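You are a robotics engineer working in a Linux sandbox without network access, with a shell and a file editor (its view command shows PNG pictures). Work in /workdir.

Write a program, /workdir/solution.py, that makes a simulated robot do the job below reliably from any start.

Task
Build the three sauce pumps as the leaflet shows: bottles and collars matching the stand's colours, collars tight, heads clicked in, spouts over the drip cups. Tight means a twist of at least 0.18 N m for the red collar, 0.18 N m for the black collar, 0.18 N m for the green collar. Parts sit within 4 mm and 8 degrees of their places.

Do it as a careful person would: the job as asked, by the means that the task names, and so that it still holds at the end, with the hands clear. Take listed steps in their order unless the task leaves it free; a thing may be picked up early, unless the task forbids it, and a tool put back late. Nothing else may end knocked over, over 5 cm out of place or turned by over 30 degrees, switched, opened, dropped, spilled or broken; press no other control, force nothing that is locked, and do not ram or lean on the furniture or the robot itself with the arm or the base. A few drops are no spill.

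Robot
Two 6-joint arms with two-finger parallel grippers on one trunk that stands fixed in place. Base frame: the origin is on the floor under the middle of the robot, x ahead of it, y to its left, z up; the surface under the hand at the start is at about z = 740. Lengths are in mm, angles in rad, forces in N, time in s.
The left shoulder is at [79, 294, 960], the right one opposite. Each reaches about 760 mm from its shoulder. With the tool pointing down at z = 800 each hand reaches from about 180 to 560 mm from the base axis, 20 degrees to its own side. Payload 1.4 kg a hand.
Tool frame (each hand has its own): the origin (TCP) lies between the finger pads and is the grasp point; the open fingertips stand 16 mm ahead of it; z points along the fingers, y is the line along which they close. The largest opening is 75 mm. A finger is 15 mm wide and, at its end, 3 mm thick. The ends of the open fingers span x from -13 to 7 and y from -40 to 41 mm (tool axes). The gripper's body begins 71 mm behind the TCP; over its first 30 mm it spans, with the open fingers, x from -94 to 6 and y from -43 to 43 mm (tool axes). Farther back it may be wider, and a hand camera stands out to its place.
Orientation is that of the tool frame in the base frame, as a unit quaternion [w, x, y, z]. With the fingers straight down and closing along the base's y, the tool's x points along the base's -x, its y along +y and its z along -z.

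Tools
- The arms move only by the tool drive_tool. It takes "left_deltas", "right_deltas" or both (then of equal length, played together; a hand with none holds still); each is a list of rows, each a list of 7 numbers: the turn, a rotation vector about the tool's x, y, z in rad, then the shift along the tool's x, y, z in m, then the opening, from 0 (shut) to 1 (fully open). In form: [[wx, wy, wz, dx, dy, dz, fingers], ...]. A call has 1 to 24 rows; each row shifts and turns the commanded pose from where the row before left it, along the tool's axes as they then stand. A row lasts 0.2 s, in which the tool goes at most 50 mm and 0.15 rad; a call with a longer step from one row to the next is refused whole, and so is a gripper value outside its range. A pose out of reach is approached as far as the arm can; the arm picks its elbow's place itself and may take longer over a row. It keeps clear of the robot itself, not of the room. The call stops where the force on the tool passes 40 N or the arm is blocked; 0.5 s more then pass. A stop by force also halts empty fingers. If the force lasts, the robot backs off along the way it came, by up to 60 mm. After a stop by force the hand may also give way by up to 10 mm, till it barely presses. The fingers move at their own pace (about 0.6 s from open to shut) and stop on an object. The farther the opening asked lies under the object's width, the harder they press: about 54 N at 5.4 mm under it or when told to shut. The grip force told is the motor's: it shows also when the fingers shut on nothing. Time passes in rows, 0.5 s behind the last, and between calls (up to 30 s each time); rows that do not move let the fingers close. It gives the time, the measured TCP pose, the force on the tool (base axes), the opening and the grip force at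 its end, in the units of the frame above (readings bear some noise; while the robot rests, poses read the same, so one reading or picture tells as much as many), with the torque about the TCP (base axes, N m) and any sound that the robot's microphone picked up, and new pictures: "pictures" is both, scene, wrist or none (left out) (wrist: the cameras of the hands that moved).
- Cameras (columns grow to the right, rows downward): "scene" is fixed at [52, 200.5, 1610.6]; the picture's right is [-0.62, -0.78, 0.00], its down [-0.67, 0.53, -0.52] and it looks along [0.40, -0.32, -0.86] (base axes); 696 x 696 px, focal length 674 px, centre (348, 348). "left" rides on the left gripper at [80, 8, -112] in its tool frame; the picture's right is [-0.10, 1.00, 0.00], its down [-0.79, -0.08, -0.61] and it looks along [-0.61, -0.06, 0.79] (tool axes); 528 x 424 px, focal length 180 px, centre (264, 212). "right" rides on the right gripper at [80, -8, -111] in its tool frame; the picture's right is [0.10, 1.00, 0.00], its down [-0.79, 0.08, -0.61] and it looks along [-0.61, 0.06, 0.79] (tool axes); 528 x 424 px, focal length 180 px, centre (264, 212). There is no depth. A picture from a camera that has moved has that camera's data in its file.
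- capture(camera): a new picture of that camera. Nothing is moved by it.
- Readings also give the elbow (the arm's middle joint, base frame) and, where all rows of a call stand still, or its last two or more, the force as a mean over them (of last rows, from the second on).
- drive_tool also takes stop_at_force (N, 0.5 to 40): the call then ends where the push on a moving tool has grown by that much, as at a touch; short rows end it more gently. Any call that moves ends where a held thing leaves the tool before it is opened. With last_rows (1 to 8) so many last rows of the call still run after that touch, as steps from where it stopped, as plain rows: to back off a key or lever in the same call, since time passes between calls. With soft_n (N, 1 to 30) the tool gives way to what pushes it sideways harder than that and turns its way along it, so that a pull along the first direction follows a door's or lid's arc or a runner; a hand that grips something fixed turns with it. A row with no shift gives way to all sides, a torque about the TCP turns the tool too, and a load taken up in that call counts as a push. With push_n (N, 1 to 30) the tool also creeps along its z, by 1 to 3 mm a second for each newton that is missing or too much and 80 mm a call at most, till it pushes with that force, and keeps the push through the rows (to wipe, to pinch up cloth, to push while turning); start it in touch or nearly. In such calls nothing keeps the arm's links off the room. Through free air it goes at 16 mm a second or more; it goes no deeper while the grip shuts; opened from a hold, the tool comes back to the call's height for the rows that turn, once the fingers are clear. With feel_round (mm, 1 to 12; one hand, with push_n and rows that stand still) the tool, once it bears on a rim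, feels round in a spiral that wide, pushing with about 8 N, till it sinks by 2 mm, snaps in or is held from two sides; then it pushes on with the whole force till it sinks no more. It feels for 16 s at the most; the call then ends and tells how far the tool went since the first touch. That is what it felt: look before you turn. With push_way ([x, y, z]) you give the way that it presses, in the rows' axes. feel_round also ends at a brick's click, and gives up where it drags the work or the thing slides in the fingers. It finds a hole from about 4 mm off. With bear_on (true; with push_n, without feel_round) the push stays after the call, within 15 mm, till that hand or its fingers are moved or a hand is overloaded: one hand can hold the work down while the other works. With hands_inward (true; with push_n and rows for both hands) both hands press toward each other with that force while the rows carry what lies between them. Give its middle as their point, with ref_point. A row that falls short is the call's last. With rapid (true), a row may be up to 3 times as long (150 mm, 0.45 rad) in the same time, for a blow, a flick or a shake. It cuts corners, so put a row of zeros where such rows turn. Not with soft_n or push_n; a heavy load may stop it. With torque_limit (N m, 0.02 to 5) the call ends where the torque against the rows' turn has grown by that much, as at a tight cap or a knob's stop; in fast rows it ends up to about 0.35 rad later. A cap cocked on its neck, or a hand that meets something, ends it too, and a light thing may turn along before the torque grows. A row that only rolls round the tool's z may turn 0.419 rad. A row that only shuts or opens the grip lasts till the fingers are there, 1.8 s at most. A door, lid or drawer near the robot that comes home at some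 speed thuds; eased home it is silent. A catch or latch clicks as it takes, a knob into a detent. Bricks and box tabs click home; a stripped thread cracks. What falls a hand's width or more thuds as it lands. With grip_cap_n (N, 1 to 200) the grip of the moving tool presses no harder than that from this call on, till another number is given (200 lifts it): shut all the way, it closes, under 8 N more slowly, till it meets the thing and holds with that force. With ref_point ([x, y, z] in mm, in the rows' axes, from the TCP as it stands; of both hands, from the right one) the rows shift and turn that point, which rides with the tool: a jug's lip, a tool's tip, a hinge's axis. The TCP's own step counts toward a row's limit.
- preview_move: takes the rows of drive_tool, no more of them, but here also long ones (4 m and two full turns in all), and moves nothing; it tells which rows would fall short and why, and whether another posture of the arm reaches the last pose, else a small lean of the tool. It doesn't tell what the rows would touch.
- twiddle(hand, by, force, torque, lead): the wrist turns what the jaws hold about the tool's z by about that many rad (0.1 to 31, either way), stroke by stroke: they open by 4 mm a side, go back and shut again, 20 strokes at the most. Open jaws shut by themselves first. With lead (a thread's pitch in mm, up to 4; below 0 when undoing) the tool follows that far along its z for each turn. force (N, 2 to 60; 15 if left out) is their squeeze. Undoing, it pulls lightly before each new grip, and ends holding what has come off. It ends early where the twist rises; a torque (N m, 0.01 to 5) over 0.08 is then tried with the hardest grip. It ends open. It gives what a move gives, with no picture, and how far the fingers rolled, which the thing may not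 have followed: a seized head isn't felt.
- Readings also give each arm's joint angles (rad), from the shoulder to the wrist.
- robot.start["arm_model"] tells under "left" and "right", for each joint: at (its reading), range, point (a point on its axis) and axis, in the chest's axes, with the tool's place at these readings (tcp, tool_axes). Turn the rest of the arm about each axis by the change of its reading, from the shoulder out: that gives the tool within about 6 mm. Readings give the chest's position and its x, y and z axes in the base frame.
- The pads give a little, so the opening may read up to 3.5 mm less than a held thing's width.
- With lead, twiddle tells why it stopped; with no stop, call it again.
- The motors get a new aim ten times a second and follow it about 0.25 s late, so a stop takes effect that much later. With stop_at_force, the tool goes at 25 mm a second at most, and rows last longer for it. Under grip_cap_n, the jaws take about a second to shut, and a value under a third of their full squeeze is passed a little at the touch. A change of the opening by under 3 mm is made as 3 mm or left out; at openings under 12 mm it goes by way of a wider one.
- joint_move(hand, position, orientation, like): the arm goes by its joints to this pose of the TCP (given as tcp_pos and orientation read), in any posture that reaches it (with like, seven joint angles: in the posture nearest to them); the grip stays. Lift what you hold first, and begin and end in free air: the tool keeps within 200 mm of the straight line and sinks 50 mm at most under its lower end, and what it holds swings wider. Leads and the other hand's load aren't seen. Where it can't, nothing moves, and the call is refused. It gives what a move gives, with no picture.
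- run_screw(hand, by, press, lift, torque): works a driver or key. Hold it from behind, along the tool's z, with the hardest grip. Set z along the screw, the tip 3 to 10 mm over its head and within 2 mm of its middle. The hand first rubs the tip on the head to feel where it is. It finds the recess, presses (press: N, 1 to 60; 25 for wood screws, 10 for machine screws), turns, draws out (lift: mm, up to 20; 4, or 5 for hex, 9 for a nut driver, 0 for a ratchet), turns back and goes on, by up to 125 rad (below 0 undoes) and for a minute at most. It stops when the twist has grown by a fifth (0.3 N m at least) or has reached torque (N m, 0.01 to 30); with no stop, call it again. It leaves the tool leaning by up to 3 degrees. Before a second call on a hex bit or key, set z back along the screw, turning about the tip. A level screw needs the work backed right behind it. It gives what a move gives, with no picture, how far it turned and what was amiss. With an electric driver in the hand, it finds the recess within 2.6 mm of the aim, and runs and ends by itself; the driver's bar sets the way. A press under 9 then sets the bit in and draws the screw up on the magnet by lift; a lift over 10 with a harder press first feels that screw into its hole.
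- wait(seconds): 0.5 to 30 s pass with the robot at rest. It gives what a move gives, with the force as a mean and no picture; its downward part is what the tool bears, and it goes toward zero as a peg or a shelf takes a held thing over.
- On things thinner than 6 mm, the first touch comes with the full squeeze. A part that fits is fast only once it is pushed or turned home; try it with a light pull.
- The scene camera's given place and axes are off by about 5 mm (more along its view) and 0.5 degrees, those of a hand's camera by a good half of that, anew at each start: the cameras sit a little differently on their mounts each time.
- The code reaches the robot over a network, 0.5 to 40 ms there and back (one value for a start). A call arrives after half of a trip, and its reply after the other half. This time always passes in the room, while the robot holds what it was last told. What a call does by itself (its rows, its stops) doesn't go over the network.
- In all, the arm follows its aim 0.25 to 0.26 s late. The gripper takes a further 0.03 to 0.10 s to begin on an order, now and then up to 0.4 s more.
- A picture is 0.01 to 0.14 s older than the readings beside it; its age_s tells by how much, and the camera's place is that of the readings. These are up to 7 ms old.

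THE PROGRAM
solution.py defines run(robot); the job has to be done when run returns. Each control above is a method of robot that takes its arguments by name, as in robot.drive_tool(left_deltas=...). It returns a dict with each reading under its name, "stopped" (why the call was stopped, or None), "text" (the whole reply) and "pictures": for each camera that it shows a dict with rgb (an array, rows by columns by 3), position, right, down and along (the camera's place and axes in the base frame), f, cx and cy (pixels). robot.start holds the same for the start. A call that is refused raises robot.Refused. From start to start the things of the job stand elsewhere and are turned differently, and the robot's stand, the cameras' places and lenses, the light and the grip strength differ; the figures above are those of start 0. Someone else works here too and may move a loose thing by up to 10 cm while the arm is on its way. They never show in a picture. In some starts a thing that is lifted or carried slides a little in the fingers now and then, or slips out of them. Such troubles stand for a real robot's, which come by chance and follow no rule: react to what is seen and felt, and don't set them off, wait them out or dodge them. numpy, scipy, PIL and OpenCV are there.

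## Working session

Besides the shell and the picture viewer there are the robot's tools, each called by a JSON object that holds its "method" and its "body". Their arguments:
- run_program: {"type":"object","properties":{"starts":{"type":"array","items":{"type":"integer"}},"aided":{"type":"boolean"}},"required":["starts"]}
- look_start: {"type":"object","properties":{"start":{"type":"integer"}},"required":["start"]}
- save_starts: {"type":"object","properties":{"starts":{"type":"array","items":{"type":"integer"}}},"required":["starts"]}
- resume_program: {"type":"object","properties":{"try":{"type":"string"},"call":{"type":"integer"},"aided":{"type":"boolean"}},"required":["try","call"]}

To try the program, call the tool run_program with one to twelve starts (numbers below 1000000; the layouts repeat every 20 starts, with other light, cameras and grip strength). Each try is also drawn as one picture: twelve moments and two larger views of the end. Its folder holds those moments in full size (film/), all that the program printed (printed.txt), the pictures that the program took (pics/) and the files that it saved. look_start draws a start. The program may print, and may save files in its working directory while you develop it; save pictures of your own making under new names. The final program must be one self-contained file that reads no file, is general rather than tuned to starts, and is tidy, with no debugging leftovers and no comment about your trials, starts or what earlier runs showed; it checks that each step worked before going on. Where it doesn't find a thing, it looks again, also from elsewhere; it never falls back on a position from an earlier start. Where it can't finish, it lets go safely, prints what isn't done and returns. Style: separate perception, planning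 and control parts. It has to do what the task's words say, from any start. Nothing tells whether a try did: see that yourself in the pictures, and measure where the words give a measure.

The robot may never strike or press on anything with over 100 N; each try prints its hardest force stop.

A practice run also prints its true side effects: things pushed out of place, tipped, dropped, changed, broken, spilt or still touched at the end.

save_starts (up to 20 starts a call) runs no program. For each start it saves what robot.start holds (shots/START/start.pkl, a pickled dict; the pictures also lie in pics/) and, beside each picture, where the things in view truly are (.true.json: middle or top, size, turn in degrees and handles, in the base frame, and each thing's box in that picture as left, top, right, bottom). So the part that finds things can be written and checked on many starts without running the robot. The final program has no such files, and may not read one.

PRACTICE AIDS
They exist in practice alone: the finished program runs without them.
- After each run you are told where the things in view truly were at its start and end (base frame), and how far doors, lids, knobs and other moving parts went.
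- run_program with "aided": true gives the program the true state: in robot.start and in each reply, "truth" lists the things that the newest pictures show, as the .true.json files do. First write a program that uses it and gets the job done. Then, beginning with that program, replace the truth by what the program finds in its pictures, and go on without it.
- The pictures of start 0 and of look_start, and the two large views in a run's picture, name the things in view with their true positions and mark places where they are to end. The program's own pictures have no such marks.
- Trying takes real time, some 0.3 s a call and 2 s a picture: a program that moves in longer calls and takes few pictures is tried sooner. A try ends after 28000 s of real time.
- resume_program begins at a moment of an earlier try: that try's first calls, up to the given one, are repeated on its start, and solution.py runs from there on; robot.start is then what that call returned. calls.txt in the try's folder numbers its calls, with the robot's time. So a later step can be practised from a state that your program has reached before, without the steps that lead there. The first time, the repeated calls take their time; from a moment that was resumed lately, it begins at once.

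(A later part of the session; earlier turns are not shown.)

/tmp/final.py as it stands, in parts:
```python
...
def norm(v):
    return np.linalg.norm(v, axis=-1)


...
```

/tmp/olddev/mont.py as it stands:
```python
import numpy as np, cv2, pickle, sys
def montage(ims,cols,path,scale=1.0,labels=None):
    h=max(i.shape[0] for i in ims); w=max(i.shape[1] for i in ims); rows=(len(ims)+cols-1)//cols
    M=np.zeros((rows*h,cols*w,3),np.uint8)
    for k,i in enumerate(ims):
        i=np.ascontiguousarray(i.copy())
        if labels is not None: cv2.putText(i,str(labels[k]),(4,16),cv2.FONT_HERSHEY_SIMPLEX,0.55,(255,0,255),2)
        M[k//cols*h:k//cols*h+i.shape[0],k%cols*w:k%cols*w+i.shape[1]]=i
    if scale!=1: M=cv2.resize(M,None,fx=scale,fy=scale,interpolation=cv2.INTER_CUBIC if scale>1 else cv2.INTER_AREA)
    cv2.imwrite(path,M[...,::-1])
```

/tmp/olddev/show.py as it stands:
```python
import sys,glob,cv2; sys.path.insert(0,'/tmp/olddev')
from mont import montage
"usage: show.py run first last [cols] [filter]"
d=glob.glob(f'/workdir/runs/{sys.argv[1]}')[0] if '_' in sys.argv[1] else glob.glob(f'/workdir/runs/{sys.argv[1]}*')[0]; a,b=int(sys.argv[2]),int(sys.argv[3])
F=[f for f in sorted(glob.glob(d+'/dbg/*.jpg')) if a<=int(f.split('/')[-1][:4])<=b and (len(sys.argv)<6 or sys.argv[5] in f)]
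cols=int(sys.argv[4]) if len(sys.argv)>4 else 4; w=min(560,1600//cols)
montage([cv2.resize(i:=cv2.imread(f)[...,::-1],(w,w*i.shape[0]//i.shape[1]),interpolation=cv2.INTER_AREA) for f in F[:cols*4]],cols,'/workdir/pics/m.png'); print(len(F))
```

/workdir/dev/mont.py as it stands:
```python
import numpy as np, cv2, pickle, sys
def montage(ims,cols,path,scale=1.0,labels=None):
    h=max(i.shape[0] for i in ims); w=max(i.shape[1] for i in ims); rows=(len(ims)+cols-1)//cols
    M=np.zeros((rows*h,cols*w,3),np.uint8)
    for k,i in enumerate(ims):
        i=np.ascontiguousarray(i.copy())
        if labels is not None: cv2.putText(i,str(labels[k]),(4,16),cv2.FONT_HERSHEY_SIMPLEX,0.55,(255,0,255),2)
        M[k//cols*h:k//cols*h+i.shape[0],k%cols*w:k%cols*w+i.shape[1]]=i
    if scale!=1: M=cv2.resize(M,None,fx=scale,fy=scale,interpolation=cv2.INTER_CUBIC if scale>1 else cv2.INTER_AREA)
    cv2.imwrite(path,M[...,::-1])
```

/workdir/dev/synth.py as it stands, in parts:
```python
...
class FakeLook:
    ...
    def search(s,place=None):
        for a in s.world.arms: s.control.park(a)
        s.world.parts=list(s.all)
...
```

```bash
cd /workdir && cat src/l_skills.py
```

```text
from k_looking import *

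# ======================================================================================================================
# Control: handling the parts
# ======================================================================================================================

GRIP_FORCE = {"drip cup": 12, "bottle": 45, "tube": 45, "collar": 45, "spring": 25, "head": 45}
TOWING_GRIP, TOWING_STEP = 45, 12.0
TIGHT_TWIST, BEAR_DOWN, CLICK_PUSHES = 0.3, 2.5, (17, 23, 30)


def shows_tight(twists):
    """Whether the last twists, read step by step, lie surely above what the task asks for."""
    return twists[-1] >= 1.5 * TIGHT_TWIST or min(twists[-2:]) >= TIGHT_TWIST


class Hands:
    def __init__(self, lookout):
        self.lookout, self.control, self.world, self.random = lookout, lookout.control, lookout.world, lookout.random
        self.failed_grips = []

    def router(self, part, goals=(), ignoring=(), foreseen=()):
        return Router(self.world, part, goals, self.random, self.failed_grips, ignoring, foreseen)

    def holder(self, part):
        return next((arm for arm in self.world.arms if arm.held is part), None)

    def _find_again(self, arm, part, fit):
        """Gives up a part that a close look does not bear out. One that has been sought anew may show less clearly."""
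        sought = any(norm(part.middle - place) < 40 for place in self.world.doubted)
        pale = part.kind is SPRING or part.kind is TUBE and part.pose[2, 2] > 0.9
        if fit.count > 10 and fit.support < arm.clarity * (0.43 if sought else 0.6 if pale else 0.75):
            self.world.forget(part)
            raise Setback(f"the {part.kind} is not where it was", part.middle)

    def _pinch(self, arm, name, width, force):
        self.control.shut(arm, force)
        P('  shut', arm.opening, width, self.control.reply[arm.name + '_grasp_force'])  #dbg
        if not width - 4.5 < arm.opening < width + 2.5:
            raise Setback(f"the fingers have missed the {name}", arm.tool[:3, 3])

    def take(self, part, hold, earlier):
        """Lifts a part, or leaves it alone if a close look shows that the plan no longer suits it.

        That look is added to the earlier ones, and the more of them there are, the more leeway a plan has.
        """
        arm, control, world = hold.arm, self.control, self.world
        planned = Part(part.kind, hold.part_pose)
        part.pose, grip = planned.pose, inverse(planned.pose) @ hold.tool
        site, closing = apply(inverse(planned.pose), hold.site), hold.closing @ planned.pose[:3, :3]
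        self.failed_grips.append(hold.tool)
        control.set_fingers(arm, hold.opening)
        control.go(arm, arm.readings_for(shift(hold.hand_way) @ hold.tool))
        views = [self.lookout.look_from_above(), self.lookout.look(arm, part)][::-1]
        self._find_again(arm, part, refit_resting(world, part, views + earlier, 4 * DEG, 2.5, lookalikes(part)))
        P('  truth', tell_truth(part))  #dbg
        before, now = self.router(part).hand_clearance(np.array([hold.tool, part.pose @ grip]), hold.opening)
        P('  room', before, now)  #dbg
        if farthest_shift(planned, part.pose) > 5 + 7 * len(earlier) or now < min(before, 2) - 1 - len(earlier):
            earlier.append(views[0])
            self.failed_grips.pop()
            return
        control.settle(arm, shift(0.85 * hold.hand_way) @ part.pose @ grip, 2.0, 1)
        control.glide(arm, part.pose @ grip, 9)
        refit_resting(world, part, [self.lookout.look(arm, part)])
        P('  at grip', pose_step(arm.tool, part.pose @ grip) * D6, control.force(arm))  #dbg
        if gap_between(arm.tool, part.pose @ grip)[0] > 7 or control.force(arm) @ unit(hold.hand_way) > 18:
            raise Setback(f"the way to the {part.kind} is blocked", part.middle)
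        control.settle(arm, part.pose @ grip, 1.5, 1)
        in_hand = inverse(arm.tool) @ part.pose
        in_hand = turned(in_hand, rot_between(in_hand[:3, :3] @ closing, EY), apply(in_hand, site))
        try:
            self._pinch(arm, part.kind, hold.width, GRIP_FORCE[part.kind.name])
        except Setback:
            world.forget(part)
            raise
        arm.held, arm.site, arm.held_width = part, site, arm.opening
        arm.in_hand = shift(-apply(in_hand, site)[1] * EY) @ in_hand
        seen = refit_held(world, arm, self.lookout.look(arm))
        control.glide(arm, shift(hold.part_way) @ arm.tool)
        view = self.lookout.look(arm)
        if not notice_slip(world, arm, view) and not seen:
            refit_held(world, arm, view)
        self.failed_grips.pop()
        earlier.clear()

    def bring(self, hold):
        """Carries the held part to the upper end of the straight way to a berth; gives False if it slid on the way."""
        arm = hold.arm
        self.control.go(arm, arm.readings_for(shift(hold.part_way) @ hold.tool))
        return not notice_slip(self.world, arm, self.lookout.look(arm))

    def _let_go(self, hold):
        """Opens the hand, draws it back and gives views of what it has left."""
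        arm, part = hold.arm, hold.arm.held
        self.control.press(arm, 1, 2)
        self.control.release(arm, hold.opening)
        self.control.glide(arm, shift(hold.hand_way) @ arm.tool)
        return [self.lookout.look_from_above(), self.lookout.look(arm, part)][::-1]

    def put_down(self, hold):
        arm, part = hold.arm, hold.arm.held
        self.control.settle(arm, shift(hold.part_way) @ hold.tool, 2.0, 1)
        self.control.glide(arm, shift(5 * EZ) @ hold.tool)
        self.control.sink(arm, 11)
        views = self._let_go(hold)
        part.pose = laid_to_rest(part.kind, shift(-part.kind.hover(part.pose) * EZ) @ part.pose)
        self._find_again(arm, part, refit_resting(self.world, part, views, 6 * DEG, 4))

    def carry(self, router):
        """Brings the router's part above one of its goals, by way of other grips if need be; gives the hold there."""
        part, looks = router.part, []
        for _ in range(11):
            arm = self.holder(part)
            _, holds = router.plan_leaving(arm) if arm else router.plan_taking()
            P('PLAN', 'leave' if arm else 'take', part.kind, part.middle, _, *map(describe, holds))  #dbg
            if not holds:
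                break
            if not arm:
                self.take(part, holds[0], looks)
            elif self.bring(holds[0]):
                if holds[0].berth in router.goals:
                    return holds[0]
                self.put_down(holds[0])
        raise Setback(f"no way for the {part.kind}")

    def set_aside(self, part, away_from=None):
        self.put_down(self.carry(self.router(part).aim_at_free_places(away_from)))

    def lower_and_let_go(self, arm):
        part = arm.held
        self.control.sink(arm, arm.tool[2, 3] - TABLE_Z)
        self.control.press(arm, 1, 2)
        self.control.release(arm, arm.opening + 2 * FINGER_ROOM)
        raise Setback(f"the {part.kind} was put down short of its place", part.middle)

    def _sight(self, arm, stack, mouth):
        """Finds a pump's parts one by one, from where the held part does not hide them."""
        tool = plan_sighting(self.world, arm, self.lookout.last_view[arm], stack, mouth)
        if tool is not None:
            self.control.glide(arm, tool)
        view = self.lookout.look(arm, *stack)
        steer_by(self.world, arm, view, stack, mouth)
        for part in stack[::-1]:
            refit_seated(self.world, part, [view], (0.1, 0.7))
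        snap(view, [arm.held, *stack], self.world.all_but(None), 'sight', mouth, 60, 5)  #dbg

    def _tip_offset(self, arm, colour):
        """Looks where the held part's tip is from its mouth."""
        part, name = arm.held, arm.held.kind.name
        stack, mouth = self.world.stack(name, colour), self.world.spot(name, colour, FITTINGS[name].mouth)
        view = self.lookout.glance(arm) if stack else self.lookout.look(arm)
        if stack:
            steer_by(self.world, arm, view, stack, mouth)
        snap(view, [part, *stack], self.world.all_but(None), 'aim', mouth, 50, 6)  #dbg
        return apply(part.pose, on_axis(FITTINGS[name].tip)) - mouth, view

    def _aim(self, arm, colour, offset):
        """Steers the held part's tip to an offset from its mouth, by sight; gives the offset that it got to."""
        part, fitting = arm.held, FITTINGS[arm.held.kind.name]
        target = self.world.spot(part.kind.name, colour, fitting.mouth) + offset
        for gain in (1, 1, 0.7, 0.7):
            self.control.glide(arm, blend(arm.tool, tool_over(arm, on_axis(fitting.tip), target), gain))
            miss = self._tip_offset(arm, colour)[0] - offset
            P('  miss', miss, np.degrees(part.pose[:2, 2]))  #dbg
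            if norm(miss[:2]) < 0.25 + 0.35 * fitting.play and angle_between(part.pose[:3, 2], EZ) < 1.5 * DEG:
                break
        return offset + miss

    def insert(self, hold, colour):
        """Puts the held part into its pump: it aims, feels whether the tip goes in, and aims anew if not."""
        arm, part, control, world = hold.arm, hold.arm.held, self.control, self.world
        fitting, stack = FITTINGS[part.kind.name], world.stack(part.kind.name, colour)
        mouth = world.spot(part.kind.name, colour, fitting.mouth)
        depth = fitting.mouth - fitting.tip - hold.berth.pose[2, 3]

        def entered():
            return fitting.mouth - apply(part.pose, on_axis(fitting.tip))[2]

        if fitting.play < 1:
            self._sight(arm, stack, mouth)
        if fitting.tip:
            control.glide(arm, tool_over(arm, np.zeros(3), mouth + 7 * EZ))
        hunch = Hunch(mouth - apply(tool_over(arm, on_axis(fitting.tip), mouth), arm.mount[:3, 3]), fitting.play)
        for attempt in range(6):
            start = self._aim(arm, colour, hunch.aim() + (3.5 if attempt else 5) * EZ)
            control.sink(arm, 10 - entered())
            P('  ENTERED', entered(), 'of', depth, 'from', start @ axes_from(EZ, hunch.sight), tell_truth(part))  #dbg
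            past_rim = entered() > 6.5
            if past_rim:
                control.sink(arm, depth + 3 - entered())
            if entered() > depth - (2 if part.kind in (SPRING, HEAD) else max(5, depth / 4)):
                break
            offset, view = self._tip_offset(arm, colour)
            P('  on rim at', offset @ axes_from(EZ, hunch.sight))  #dbg
            if not notice_slip(world, arm, view):
                hunch.rule_out(start, offset)
                if attempt == 0 and not past_rim and part.kind is not HEAD:
                    hunch.feel_depth(offset)
            control.glide(arm, shift((6 + max(entered(), 0)) * EZ) @ arm.tool)
        else:
            self.failed_grips.append(hold.tool)
            control.glide(arm, shift(20 * EZ) @ arm.tool)
            self.set_aside(part)
            raise Setback(f"the {part.kind} does not go in")
        P('  DOWN', entered(), 'of', depth)  #dbg
        views = self._let_go(hold)
        part.station = colour
        self.confirm(part, views)

    def confirm(self, part, views):
        """Makes sure that a part sits in its pump, by more views if these leave a doubt."""
        if sits_right(self.world, part, views):
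            return
        views = self.lookout.look_around(part.middle + 15 * STAR, 2, part.middle[2] + np.array([70, 150]))
        if not views or not sits_right(self.world, part, views):
            part.station, part.fast = None, False
            raise Setback(f"the {part.kind} does not sit right", part.middle)

    def _close_in(self, part, height, width, angle):
        """Brings open fingers about a seated part, so that they can turn it; gives the stroke."""
        stroke = plan_stroke(self.world, part, apply(part.pose, on_axis(height)), width, angle)
        if stroke is None:
            raise Setback(f"no grip turns the {part.kind}")
        arm, centre = stroke.arm, apply(part.pose, on_axis(height))
        P('STROKE', arm.name, np.degrees([angle, stroke.angle, np.arccos(-stroke.grip[2, 2])]))  #dbg
        self.control.set_fingers(arm, stroke.opening)
        self.control.go(arm, arm.readings_for(shift(centre + stroke.hand_way) @ stroke.grip))
        self._track(arm, part, height, self.lookout.look(arm, part))
        self.control.glide(arm, shift(apply(part.pose, on_axis(height))) @ stroke.grip, 10)
        return stroke

    def _track(self, arm, part, height, view):
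        stack, point = self.world.stack(part.kind.name, part.station), apply(part.pose, on_axis(height))
        steer_by(self.world, arm, view, stack if part.kind is HEAD else [part, *stack], point)
        if part.kind is HEAD:
            part.pose = seat_of(self.world, part, part.station)
            refit_head(self.world, part, [view], 50 * DEG)
        snap(view, [part, *stack], self.world.all_but(None), 'track', part.middle)  #dbg

    def _grip_axis(self, part, height, width, stroke, force):
        self._track(stroke.arm, part, height, self.lookout.glance(stroke.arm))
        self.control.settle(stroke.arm, shift(apply(part.pose, on_axis(height))) @ stroke.grip, 1.5, 1)
        try:
            self._pinch(stroke.arm, part.kind, width, force)
        except Setback:
            part.station = part.station if part.kind is not HEAD else None
            raise

    def _draw_back(self, part, stroke):
        self.control.glide(stroke.arm, shift(stroke.hand_way) @ stroke.arm.tool)
        self.confirm(part, [self.lookout.look(stroke.arm, part), self.lookout.look_from_above()])

    def tighten(self, collar):
        """Screws a collar down till the twist, less that of a stroke with open fingers, shows it tight."""
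        control, height, width = self.control, COLLAR_HEIGHT / 2 + 1, 2 * COLLAR_RADIUS
        stroke = self._close_in(collar, height, width, -4 * np.pi)
        arm, count = stroke.arm, int(abs(stroke.angle) / (26 * DEG)) + 1
        idle, twists, swung = [], [0.0], abs(stroke.angle)
        for _ in range(count):
            control.swing(arm, collar.middle, stroke.angle / count)
            idle.append(control.twist(arm))
        for _ in range(int(8 * np.pi / abs(stroke.angle)) + 1):
            control.swing(arm, collar.middle, swung)
            self._grip_axis(collar, height, width, stroke, GRIP_FORCE["collar"])
            swung = 0.0
            while swung < abs(stroke.angle) - 3 * DEG and not shows_tight(twists):
                step = min((10 if collar.pose[2, 3] < NEARLY_TIGHT_LEVEL else 30) * DEG, abs(stroke.angle) - swung)
                lead = THREAD_PITCH * step / (2 * np.pi)
                control.swing(arm, collar.middle, -step, -lead - BEAR_DOWN * (swung == 0))
                collar.pose[2, 3], swung = max(TIGHT_LEVEL, collar.pose[2, 3] - lead), swung + step
                twists.append(control.twist(arm) - np.median(idle))
            P('  twists', np.array(twists[-6:]) * 100, 'idle', np.array(idle) * 100, 'turned', (106 - collar.pose[2, 3]) * 120, 'off', arm.tool[:3, 3] - apply(collar.pose, on_axis(height)), control.force(arm), arm.opening)  #dbg
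            collar.fast = shows_tight(twists)
            if collar.fast:
                control.swing(arm, collar.middle, 4 * DEG, BEAR_DOWN)
            control.release(arm, stroke.opening)
            if collar.fast:
                control.swing(arm, collar.middle, swung)
                return self._draw_back(collar, stroke)
        raise Setback(f"the {collar.kind} does not get tight")

    def click_in(self, head):
        """Turns a head's spout over its cup, as far as one grip allows, and once it is there pushes the head home."""
        control, height, width = self.control, (STEM_HEIGHT + HEAD_HEIGHT) / 2 + 1, 2 * KNOB_RADIUS
        stroke = self._close_in(head, height, width, spout_miss(head))
        arm, swung, (low, high) = stroke.arm, 0.0, sorted((0, stroke.angle))
        self._grip_axis(head, height, width, stroke, GRIP_FORCE["head"])
        self._track(arm, head, height, self.lookout.glance(arm))
        for _ in range(3):
            angle, centre = np.clip(spout_miss(head), low - swung - 0.2, high - swung + 0.2), head.pose[:3, 3]
            P('  spout', np.degrees([spout_miss(head), angle]))  #dbg
            if abs(angle) < 1.5 * DEG:
                break
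            control.swing(arm, centre, angle)
            head.pose, swung = turned(head.pose, rot(angle * EZ), centre), swung + angle
            self._track(arm, head, height, self.lookout.look(arm, head))
        if abs(spout_miss(head)) < 3.5 * DEG:
            self._push_home(arm, head)
        control.release(arm, stroke.opening)
        self._draw_back(head, replace(stroke, hand_way=rot(swung * EZ) @ stroke.hand_way))
        if not is_done(head):
            raise Setback("the head is not clicked in with its spout over the cup")

    def _push_home(self, arm, head):
        for force in CLICK_PUSHES:
            before = arm.tool[2, 3]  #dbg
            self.control.press(arm, force, 8)
            P('  push', force, head.fast, before - arm.tool[2, 3], self.control.force(arm))  #dbg
            if head.fast:
                break
        self.control.press(arm, 1, 8)
        P('  relaxed', before - arm.tool[2, 3], self.control.force(arm))  #dbg

    def tow_board(self, offset, enough=lambda: False, lead=None):
        """Slides the board by a peg or a socket, till that is at an offset from its first place or it is enough.

        lead is another point of the board that is to get there instead.
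        """
        control, world = self.control, self.world

        def way_left(pin):
            point = pin if lead is None else lead
            return apply(world.first_place, point + offset) - point

        hold = plan_towing(world, way_left(HOLDERS_MIDDLE))
        if hold is None:
            raise Setback("no grip slides the board")
        arm = hold.arm
        control.set_fingers(arm, hold.opening)
        control.go(arm, arm.readings_for(shift(hold.hand_way) @ hold.tool))
        for share in (0.4, 0):
            self.lookout.look(arm)
            control.glide(arm, shift(share * hold.hand_way) @ hold.tool, 9)
        self._pinch(arm, "peg or socket", hold.width, TOWING_GRIP)
        course, aside = unit(way_left(hold.site)) @ world.first_place[:3, :3], np.zeros(3)
        for _ in range(30):
            way, ahead = way_left(hold.site), world.first_place[:3, :3] @ course
            P('  tow', way, control.force(arm))  #dbg
            if way @ ahead < 1.2 or enough():
                break
            before, aside = aside, way - (way @ ahead) * ahead
            step = np.clip(0.5 * way @ ahead, 2, TOWING_STEP) * ahead + 0.6 * aside + 2 * (aside - before)
            control.glide(arm, shift(step) @ arm.tool, 4)
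            self.lookout.look_from_above()
        control.rest(arm, 10, soft_n=2)
        P('  eased', control.force(arm))  #dbg
        control.release(arm, hold.opening)
        control.glide(arm, shift(hold.hand_way) @ arm.tool)
        self.lookout.look_from_above()
        self.lookout.look(arm)
        P('  towed', pose_step(np.eye(4), world.first_place) * D6)  #dbg

    def come_free(self):
        """After a setback: opens an empty hand a little, and takes each hand up and away from what it may touch."""
        for arm in self.world.arms:
            if not arm.held and self.control.fingers[arm] == 0:
                self.control.release(arm, arm.opening + 10)
            path = work_free(Space.of(self.world, arm), arm.q, 25)
            if len(path) > 1:
                self.control.follow(arm, path, CREEP_PACE)
```

```bash
cd /workdir && cat src/f_track.py
```

```text
from f_detect import *

# ======================================================================================================================
# Perception: keeping track of the parts that are known
# ======================================================================================================================


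def farthest_shift(part, pose):
    """How far a part's surface would have to go for it to take this pose; a turn that does not show is left out."""
    if not part.kind.turns:
        pose = frame(rot_between(part.pose[:3, 2], pose[:3, 2]) @ part.pose[:3, :3], pose[:3, 3])
    return norm(apply(pose, part.kind.corners) - apply(part.pose, part.kind.corners)).max()


def lookalikes(part):
    """Other poses for which a loose part may have been mistaken, or into which it may have sunk."""
    kind, poses = part.kind, [] if part.kind in (SPRING, TUBE) else [flipped(part.kind, part.pose)]
    if kind is HEAD:
        poses += [*spun(part.pose, 10), *spun(poses[0], 2)]
    if kind.hover(part.pose) > 2:
        poses.append(laid_to_rest(kind, shift(-kind.hover(part.pose) * EZ) @ part.pose))
    return poses


def refit_resting(world, part, views, turn=2 * DEG, way=1.5, rivals=()):
    """Corrects the pose of a part that lies loose, if the views bear it out; a rival pose has to fit clearly better."""
    scene = world.all_but(part)
    fit = fit_part(views, part, scene, turn, way, MEDIUM)
    unmoved = fit_part(views, part, scene, 0.5 * DEG, 1, (1.5, 1, 0.7))
    fit = unmoved if unmoved.support > fit.support + 0.02 else fit
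    for pose in rivals:
        rival = fit_part(views, Part(part.kind, pose), scene, 3 * turn, 1.5 * way, COARSE)
        lead = plausibility(part.kind, rival) - plausibility(part.kind, fit)
        if rival.support > 0.4 and lead > 0.04 and rival.count > 0.6 * fit.count:
            P('  rival', fit.count, fit.support, rival.count, rival.support)  #dbg
            fit = rival
    P('  refit', part.kind, pose_step(part.pose @ shift(part.shape.centre), fit.pose @ shift(part.shape.centre)) * D6, fit.count, fit.support)  #dbg
    if fit.good:
        part.pose = fit.pose
    snap(views[0], [part], world.bodies(), 'refit', part.middle)  #dbg
    return fit


def refit_seated(world, part, views, way, along=()):
    """Corrects the place of a part that stands plumb, and of those that go along with it.

    way is the doubt about it: one number, or one along the first view's line of sight and one across it.
    """
    centre = on_axis(part.shape.centre[2])
    sight, deep = axes_from(EZ, apply(part.pose, centre) - views[0].eye), np.broadcast_to(way, 2)
    covariance = block_diag(np.diag(np.square([0.001, 0.001, 0.03])),
                            sight * np.square([deep[1], deep[0], 0.4]) @ sight.T)
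    fit = fit_body(views, part, world.all_but(part, *along), covariance, FINE, centre, along)
    P('  seated' if not along else '  track', part.kind, apply(fit.pose, centre) - apply(part.pose, centre), fit.count, fit.support)  #dbg
    if fit.usable:
        moved = upright(apply(fit.pose, centre) * (1, 1, 0) + part.pose[2, 3] * EZ, heading(fit.pose[:3, 0]))
        motion = moved @ inverse(part.pose)
        for body in (part, *along):
            body.pose = motion @ body.pose
    return fit


def refit_level(world, collar, views):
    """A loose collar rests higher by up to a pitch, as the starts of the threads happen to meet."""
    def support(pose):
        return fit_body(views, Body(collar.shape, pose), world.all_but(collar), spread(0.002, 0.3), FINE[1:]).support

    higher = shift(0.8 * THREAD_PITCH * EZ) @ collar.pose
    if support(higher) > support(collar.pose) + 0.1:
        collar.pose = higher


def refit_head(world, head, views, reach=np.pi):
    """Turns a seated head to where the views show its spout. Till it is clicked in, it leans and swings freely."""
    scene, covariance = world.all_but(head), np.diag(np.square([0.05, 0.05, 0.15, 0.7, 0.7, 0.8]))
    angles = heading(head.pose[:3, 0]) + np.arange(-reach, reach, 12 * DEG)
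    fit = max((fit_body(views, Body(head.shape, pose), scene, covariance, (4, 2, 1, 0.7), np.zeros(3))
               for pose in upright(head.pose[:3, 3], angles)), key=lambda fit: fit.merit)
    P('  head', pose_step(head.pose, fit.pose) * D6, 'heading', np.degrees(heading(fit.pose[:3, 0])), fit.count, fit.support, tell_truth(head))  #dbg
    if fit.good:
        head.pose = upright(head.pose[:3, 3], heading(fit.pose[:3, 0]))
    return fit


def steer_by(world, arm, view, stack, point):
    """Corrects the hand's pose, across the line of sight to a point, by where a pump's parts show in its view."""
    sight = axes_from(point - view.eye, EZ)
    covariance = block_diag((0.25 * DEG) ** 2 * np.eye(3), sight * np.square([1.5, 1.5, 0.1]) @ sight.T)
    pivot = apply(inverse(stack[0].pose), point)
    fit = fit_body([view], stack[0], world.all_but(*stack), covariance, FINE, pivot, stack[1:])
    P('  steer', apply(fit.pose @ inverse(stack[0].pose), point) - point, fit.count, fit.support)  #dbg
    if fit.usable:
        back = stack[0].pose @ inverse(fit.pose)
        view.pose = back @ view.pose
        arm.saw_tool_at(back @ arm.tool)


def fit_held(world, arm, view, swing, slide, widths):
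    """The held part's pose, if it may have swung between the pads and slid across the line of sight.

    The tubes in the pumps are left out of the view, since a mouth looks much like the end of a held part.
    """
    part, tool, view = arm.held, arm.tool[:3, :3], copy.copy(view)
    view.near_hand = view.near_hand | view.covered([p for p in world.parts if p.kind is TUBE and p.station], 2)
    sight = axes_from(apply(part.pose, arm.site) - view.eye, tool[:, 1])
    covariance = block_diag(tool * np.square([0.7 * DEG, swing, 0.7 * DEG]) @ tool.T,
                            sight * np.square([slide, 0.5, 0.05]) @ sight.T)
    return fit_body([view], part, world.all_but(part), covariance, widths, arm.site)


def set_held(arm, pose):
    P('  in hand', arm.held.kind, pose_step(arm.in_hand @ shift(arm.site), inverse(arm.tool) @ pose @ shift(arm.site)) * D6)  #dbg
    arm.held.pose, arm.in_hand = pose, inverse(arm.tool) @ pose


def refit_held(world, arm, view):
    """Corrects the held part's pose in the hand a little; tells whether the view showed it."""
    fit = fit_held(world, arm, view, 0.7 * DEG, 1.2, FINE)
    shown = fit.support > 0.25 and fit.count > 6
    if shown:
        set_held(arm, fit.pose)
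    return shown


def notice_slip(world, arm, view):
    """Corrects the held part's pose in the hand only if another one fits clearly better; tells whether it did.

    A picture hardly shows a slip along the line of sight, so that share is inferred: things slip downward.
    """
    part = arm.held
    firm = fit_held(world, arm, view, 0.3 * DEG, 0.4, FINE[1:])
    slipped = max((fit_held(world, arm, view, *doubt) for doubt in (
        (3 * DEG, 2, FINE), (8 * DEG, 5, COARSE), (20 * DEG, 8, (12, *COARSE)))), key=lambda fit: fit.support)
    moved, lead = farthest_shift(part, slipped.pose), slipped.support - firm.support
    P('  slip?', firm.count, firm.support, slipped.count, slipped.support, moved)  #dbg
    slid = slipped.good and lead > max(0.37 * slipped.support, 5.5 / slipped.count) and moved > 1
    if slid:
        site, closing = apply(part.pose, arm.site), arm.tool[:3, 1]
        sight, down = unit(site - view.eye), closing * closing[2] - EZ
        shown = down - sight * (sight @ down)
        fall = max(0, (apply(slipped.pose, arm.site) - site) @ shown / (shown @ shown + 0.05))
        set_held(arm, shift(fall * (sight @ down) * sight) @ slipped.pose)
        refit_held(world, arm, view)
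    snap(view, [part], world.all_but(None), 'slipped' if slid else 'held', part.middle)  #dbg
    return slid


def check_loose_parts(world, views, low, high):
    """Corrects the loose parts between two corners, and strikes out those that the views show to be gone."""
    for part in world.loose():
        near = best_views(views, part, 5) if (part.middle > low).all() and (part.middle < high).all() else []
        if near:
            fit = refit_resting(world, part, near, 4 * DEG, 2.5, lookalikes(part))
            if fit.count > 60 and fit.support < 0.3:
                world.parts.remove(part)
                P('  struck out', part.kind, part.middle)  #dbg


def seat_of(world, part, colour):
    """The pose, nearest in its heading, at which a part sits in a pump."""
    name = part.kind.name
    lowest = {"collar": TIGHT_LEVEL, "head": CLICKED_LEVEL}.get(name, FITTINGS[name].seat)
    highest = FITTINGS[name].seat + THREAD_PITCH * (name == "collar")
    level = lowest if part.fast else np.clip(part.pose[2, 3], lowest, highest)
    return upright(world.spot(name, colour, level), heading(part.pose[:3, 0]))


def spout_miss(head):
    """The angle by which a head has to turn for its spout to be over the cup."""
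    return wrap(SPOUT_HEADING - heading(head.pose[:3, 0]))


def is_done(part):
    """Whether a part that sits in its pump needs no more work."""
    if part.kind is HEAD:
        return part.fast and abs(spout_miss(part)) < 5 * DEG
    return part.fast or part.kind.name != "collar"


def holds_spring(world, tube, views):
    """Whether a coil shows in a tube's mouth, which is dark and smooth when empty; None if no view shows the mouth."""
    scene, fillings = [body for body in world.all_but(tube) if body.shape is not SPRING.shape], []
    for view in best_views(views, tube, 5):
        pose = fit_body([view], tube, scene, spread(0.002, 1), FINE).pose
        rim, coil = (apply(pose, circle_points(on_axis(TUBE_HEIGHT), EZ, radius, 20)[0]) for radius in (9, 5.6))
        pixels, depth = view.project(np.array([rim, coil]))
        unhidden = first_hits(scene + view.robot, view.eye, rim - view.eye)[0] > 1
        shown = view.inside(pixels, depth).all() and unhidden.all()
        if shown and 2 * BORE_RADIUS * view.focal / depth.mean() * unit(view.eye - rim[0])[2] > 9:
            rim, coil = view.colours(pixels)
            fillings.append((np.percentile(coil[:, 0], 80) + np.median(coil[:, 3])) / np.percentile(rim[:, 0], 70))
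    P('  mouth', tube.station, np.array(fillings) * 100)  #dbg
    return np.median(fillings) > 0.6 if fillings else None


def sits_right(world, part, views):
    """Whether the views bear out that a part sits in its pump; its pose and those of the parts under it follow them."""
    name = part.kind.name
    stack, part.pose = world.stack(name, part.station), seat_of(world, part, part.station)
    if part.kind is HEAD:
        refit_seated(world, stack[0], views, 1.5, stack[1:])
        part.pose = seat_of(world, part, part.station)
        fit = refit_head(world, part, views)
        snap(views[0], [Body(part.shape, fit.pose)], world.all_but(part), 'sits', part.middle)  #dbg
        return fit.support > 0.42 and gap_between(fit.pose, part.pose)[0] < 3.5
    if part.kind is SPRING:
        refit_seated(world, stack[0], views, 1.5, [*stack[1:], part])
        snap(views[0], [part], world.bodies(), 'sits', part.middle)  #dbg
        return bool(holds_spring(world, stack[0], views))
    if stack:
        refit_seated(world, part, views, 1.5, stack)
    if name == "collar" and not part.fast:
        refit_level(world, part, views)
    seat = seat_of(world, part, part.station)
    seated = refit_seated(world, part, views, 0.5 if stack else 2.0)
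    free = fit_body(views, part, world.all_but(part), spread(10 * DEG, 5), COARSE)
    P('  sits?', part.kind, part.pose[:3, 3] - seat[:3, 3], np.degrees(heading(part.pose[:3, 0])), seated.count, seated.support, 'free', free.support, pose_step(part.pose, free.pose) * D6, tell_truth(part))  #dbg
    snap(views[0], [part], world.bodies(), 'sits', part.middle)  #dbg
    astray = free.support > seated.support + 0.15 and farthest_shift(part, free.pose) > FITTINGS[name].snug
    on_ring = part.kind is CUP and angle_between(free.pose[:3, 2], EZ) > 4 * DEG and free.pose[2, 3] > seat[2, 3] + 0.4
    if free.good and (astray or on_ring):
        part.pose = free.pose
        return False
    return seated.support > 0.2 and norm(part.pose[:2, 3] - seat[:2, 3]) < 3.7


def check_pumps(world, views):
    """Strikes out each pump whose bottle the views show to be gone from its pocket."""
    for colour in STATION_Y:
        bottle = world.seated("bottle", colour)
        if bottle:
            fit = fit_body(best_views(views, bottle, 4), bottle, world.all_but(bottle), spread(0.02, 1.5), MEDIUM)
            P('  pump', colour, fit.count, fit.support)  #dbg
            if fit.count > 100 and fit.support < 0.2:
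                world.parts = [part for part in world.parts if part.station != colour or part.kind is CUP]


def check_springs(world, views):
    """Brings the record in line with what the mouths of the open pumps show."""
    for colour in STATION_Y:
        if all(world.stack("spring", colour)) and not world.seated("head", colour):
            seat = Part(SPRING, upright(world.spot("spring", colour, FITTINGS["spring"].seat)))
            filled, seat.station = holds_spring(world, world.seated("tube", colour), views), colour
            if filled is not None:
                others = [p for p in world.parts if p.kind is not SPRING or norm(p.middle - seat.middle) > 9]
                world.parts = others + [seat] if filled else others


def recognise_seated(world):
    """Gives a station to each part that was taken for loose but sits in an empty place of a pump."""
    for name, colour in itertools.product(FITTINGS, STATION_Y):
        for part in world.loose():
            if part.kind is not SPRING and part.suits(name, colour) and all(world.stack(name, colour)):
                miss = farthest_shift(part, seat_of(world, part, colour))
                if not world.seated(name, colour) and miss < FITTINGS[name].snug:
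                    part.station = colour
```

```bash
cd /workdir && cat > /tmp/sits.py <<'E'
import re,glob,collections,numpy as np
rows=collections.defaultdict(list)
for f in sorted(glob.glob('runs/04[5-9]_*/out.txt')+glob.glob('runs/05[013]_*/out.txt')):
    for l in open(f):
        m=re.search(r'\[ *(\d+).*sits\? (.*?) \[.*?\] (\S+) (\d+) (\S+) free (\S+) \[(.*?)\] \| true-est \[(.*?)\]',l)
        if m:
            err=np.array(m[8].split(),float)
            rows[m[2].split()[-1]].append((float(m[5]),int(m[4]),float(m[6]),np.linalg.norm(err),f.split('/')[1],m[1]))
for k,v in rows.items():
    v.sort()
    s=np.array([r[0] for r in v if r[3]<6])
    print(k,len(v),'good support pct',np.percentile(s,[0,1,5,25,50]).round(2))
    for r in v[:6]: print('   ',r)
    print('  bad:',[ (r[0],r[1],r[2],round(r[3]),r[4],r[5]) for r in v if r[3]>=6][:12])
E
python /tmp/sits.py
```

```text
cup 549 good support pct [0.24 0.34 0.51 0.64 0.71]
    (0.24, 92, 0.57, np.float64(3.5331713799361615), '046_start127', '106')
    (0.31, 30, 0.67, np.float64(4.100304866714182), '049_start192', '164')
    (0.31, 91, 0.6, np.float64(2.5344032828261565), '046_start138', '216')
    (0.32, 82, 0.66, np.float64(3.5998611084318237), '053_start251', '442')
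    (0.32, 87, 0.62, np.float64(2.7351051168099554), '045_start93', '159')
    (0.34, 93, 0.61, np.float64(3.6102631483037357), '046_start129', '218')
  bad: [(0.54, 81, 0.75, 17, '053_start248', '653'), (0.55, 93, 0.58, 55, '045_start80', '296'), (0.56, 36, 0.84, 14, '046_start129', '358'), (0.56, 49, 0.83, 54, '046_start120', '276'), (0.56, 81, 0.63, 79, '045_start88', '239'), (0.56, 89, 0.79, 42, '049_start183', '302'), (0.58, 91, 0.62, 54, '046_start120', '281'), (0.59, 93, 0.6, 51, '046_start123', '288'), (0.61, 82, 0.63, 16, '053_start248', '717'), (0.62, 41, 0.7, 43, '049_start183', '298'), (0.62, 78, 0.62, 42, '046_start123', '313'), (0.63, 58, 0.69, 40, '048_start168', '291')]
bottle 255 good support pct [0.43 0.47 0.54 0.62 0.68]
    (0.43, 61, 0.5, np.float64(0.77), '053_start244', '771')
    (0.46, 86, 0.51, np.float64(0.9287626176801045), '053_start244', '691')
    (0.47, 106, 0.51, np.float64(0.6447480127925947), '049_start197', '203')
    (0.48, 80, 0.53, np.float64(0.9420191080864548), '048_start177', '193')
    (0.51, 66, 0.61, np.float64(2.6391096983642037), '046_start137', '179')
    (0.53, 66, 0.66, np.float64(1.9127467161127214), '051_start211', '247')
  bad: [(0.57, 57, 0.64, 71, '045_start88', '397'), (0.58, 91, 0.65, 42, '049_start183', '453'), (0.58, 103, 0.63, 49, '048_start168', '373'), (0.6, 80, 0.63, 58, '045_start88', '505'), (0.61, 65, 0.69, 71, '046_start120', '341'), (0.62, 86, 0.68, 85, '045_start80', '326'), (0.63, 79, 0.67, 48, '047_start143', '386'), (0.64, 60, 0.68, 84, '046_start120', '313'), (0.64, 68, 0.68, 36, '049_start183', '479'), (0.64, 115, 0.7, 18, '053_start248', '798'), (0.66, 62, 0.74, 47, '053_start243', '707'), (0.66, 66, 0.72, 12, '053_start248', '854')]
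tube 254 good support pct [0.3  0.35 0.52 0.65 0.71]
    (0.17, 106, 0.19, np.float64(72.27674107207658), '046_start125', '362')
    (0.24, 46, 0.41, np.float64(72.17405073847526), '046_start125', '358')
    (0.3, 42, 0.43, np.float64(0.7069653456853455), '047_start146', '469')
    (0.3, 45, 0.37, np.float64(71.02229931507428), '045_start88', '591')
    (0.33, 88, 0.37, np.float64(80.59180417387365), '053_start247', '752')
    (0.35, 45, 0.42, np.float64(1.0556514576317317), '053_start251', '687')
  bad: [(0.17, 106, 0.19, 72, '046_start125', '362'), (0.24, 46, 0.41, 72, '046_start125', '358'), (0.3, 45, 0.37, 71, '045_start88', '591'), (0.33, 88, 0.37, 81, '053_start247', '752'), (0.5, 77, 0.59, 83, '045_start88', '534'), (0.52, 59, 0.54, 18, '053_start248', '881'), (0.52, 72, 0.56, 97, '053_start241', '855'), (0.55, 45, 0.58, 36, '049_start183', '515'), (0.59, 59, 0.61, 30, '053_start244', '1011'), (0.59, 65, 0.72, 48, '047_start143', '474'), (0.59, 83, 0.62, 38, '053_start243', '763'), (0.6, 77, 0.61, 35, '046_start123', '549')]
collar 476 good support pct [0.19 0.29 0.39 0.58 0.67]
    (0.19, 39, 0.82, np.float64(3.188181299738144), '051_start206', '769')
    (0.26, 34, 0.43, np.float64(0.7323933369440222), '053_start242', '1318')
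    (0.28, 72, 0.67, np.float64(3.0483602149352365), '051_start206', '773')
    (0.29, 32, 0.41, np.float64(1.5079124643028852), '048_start164', '658')
    (0.29, 77, 0.57, np.float64(3.0791719666169994), '046_start138', '644')
    (0.3, 30, 0.41, np.float64(2.6892378102354577), '053_start244', '1243')
  bad: [(0.44, 27, 0.54, 42, '048_start168', '733'), (0.44, 59, 0.74, 436, '049_start188', '496'), (0.45, 45, 0.58, 70, '045_start88', '797'), (0.45, 62, 0.67, 85, '045_start80', '530'), (0.47, 26, 0.57, 29, '053_start244', '1141'), (0.47, 49, 0.57, 68, '046_start120', '648'), (0.49, 25, 0.66, 27, '045_start84', '492'), (0.51, 43, 0.71, 434, '049_start180', '444'), (0.53, 28, 0.68, 83, '045_start88', '694'), (0.53, 34, 0.63, 71, '045_start88', '731'), (0.53, 37, 0.61, 51, '048_start163', '672'), (0.53, 42, 0.65, 58, '045_start88', '894')]
```

```bash
cd /workdir && python dev/show.py 053_start247 727 753 4 && cat dev/show.py | head -40
```

```text
8
import sys,glob,cv2; sys.path.insert(0,'/workdir/dev')
from mont import montage
"usage: show.py run first last [cols] [filter]"
d=glob.glob(f'/workdir/runs/{sys.argv[1]}')[0] if '_' in sys.argv[1] else glob.glob(f'/workdir/runs/{sys.argv[1]}*')[0]; a,b=int(sys.argv[2]),int(sys.argv[3])
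F=[f for f in sorted(glob.glob(d+'/dbg/*.jpg')) if a<=int(f.split('/')[-1][:4])<=b and (len(sys.argv)<6 or sys.argv[5] in f)]
cols=int(sys.argv[4]) if len(sys.argv)>4 else 4; w=min(560,1600//cols)
montage([cv2.resize(i:=cv2.imread(f)[...,::-1],(w,w*i.shape[0]//i.shape[1]),interpolation=cv2.INTER_AREA) for f in F[:cols*4]],cols,'/workdir/pics/m.png'); print(len(F))
```

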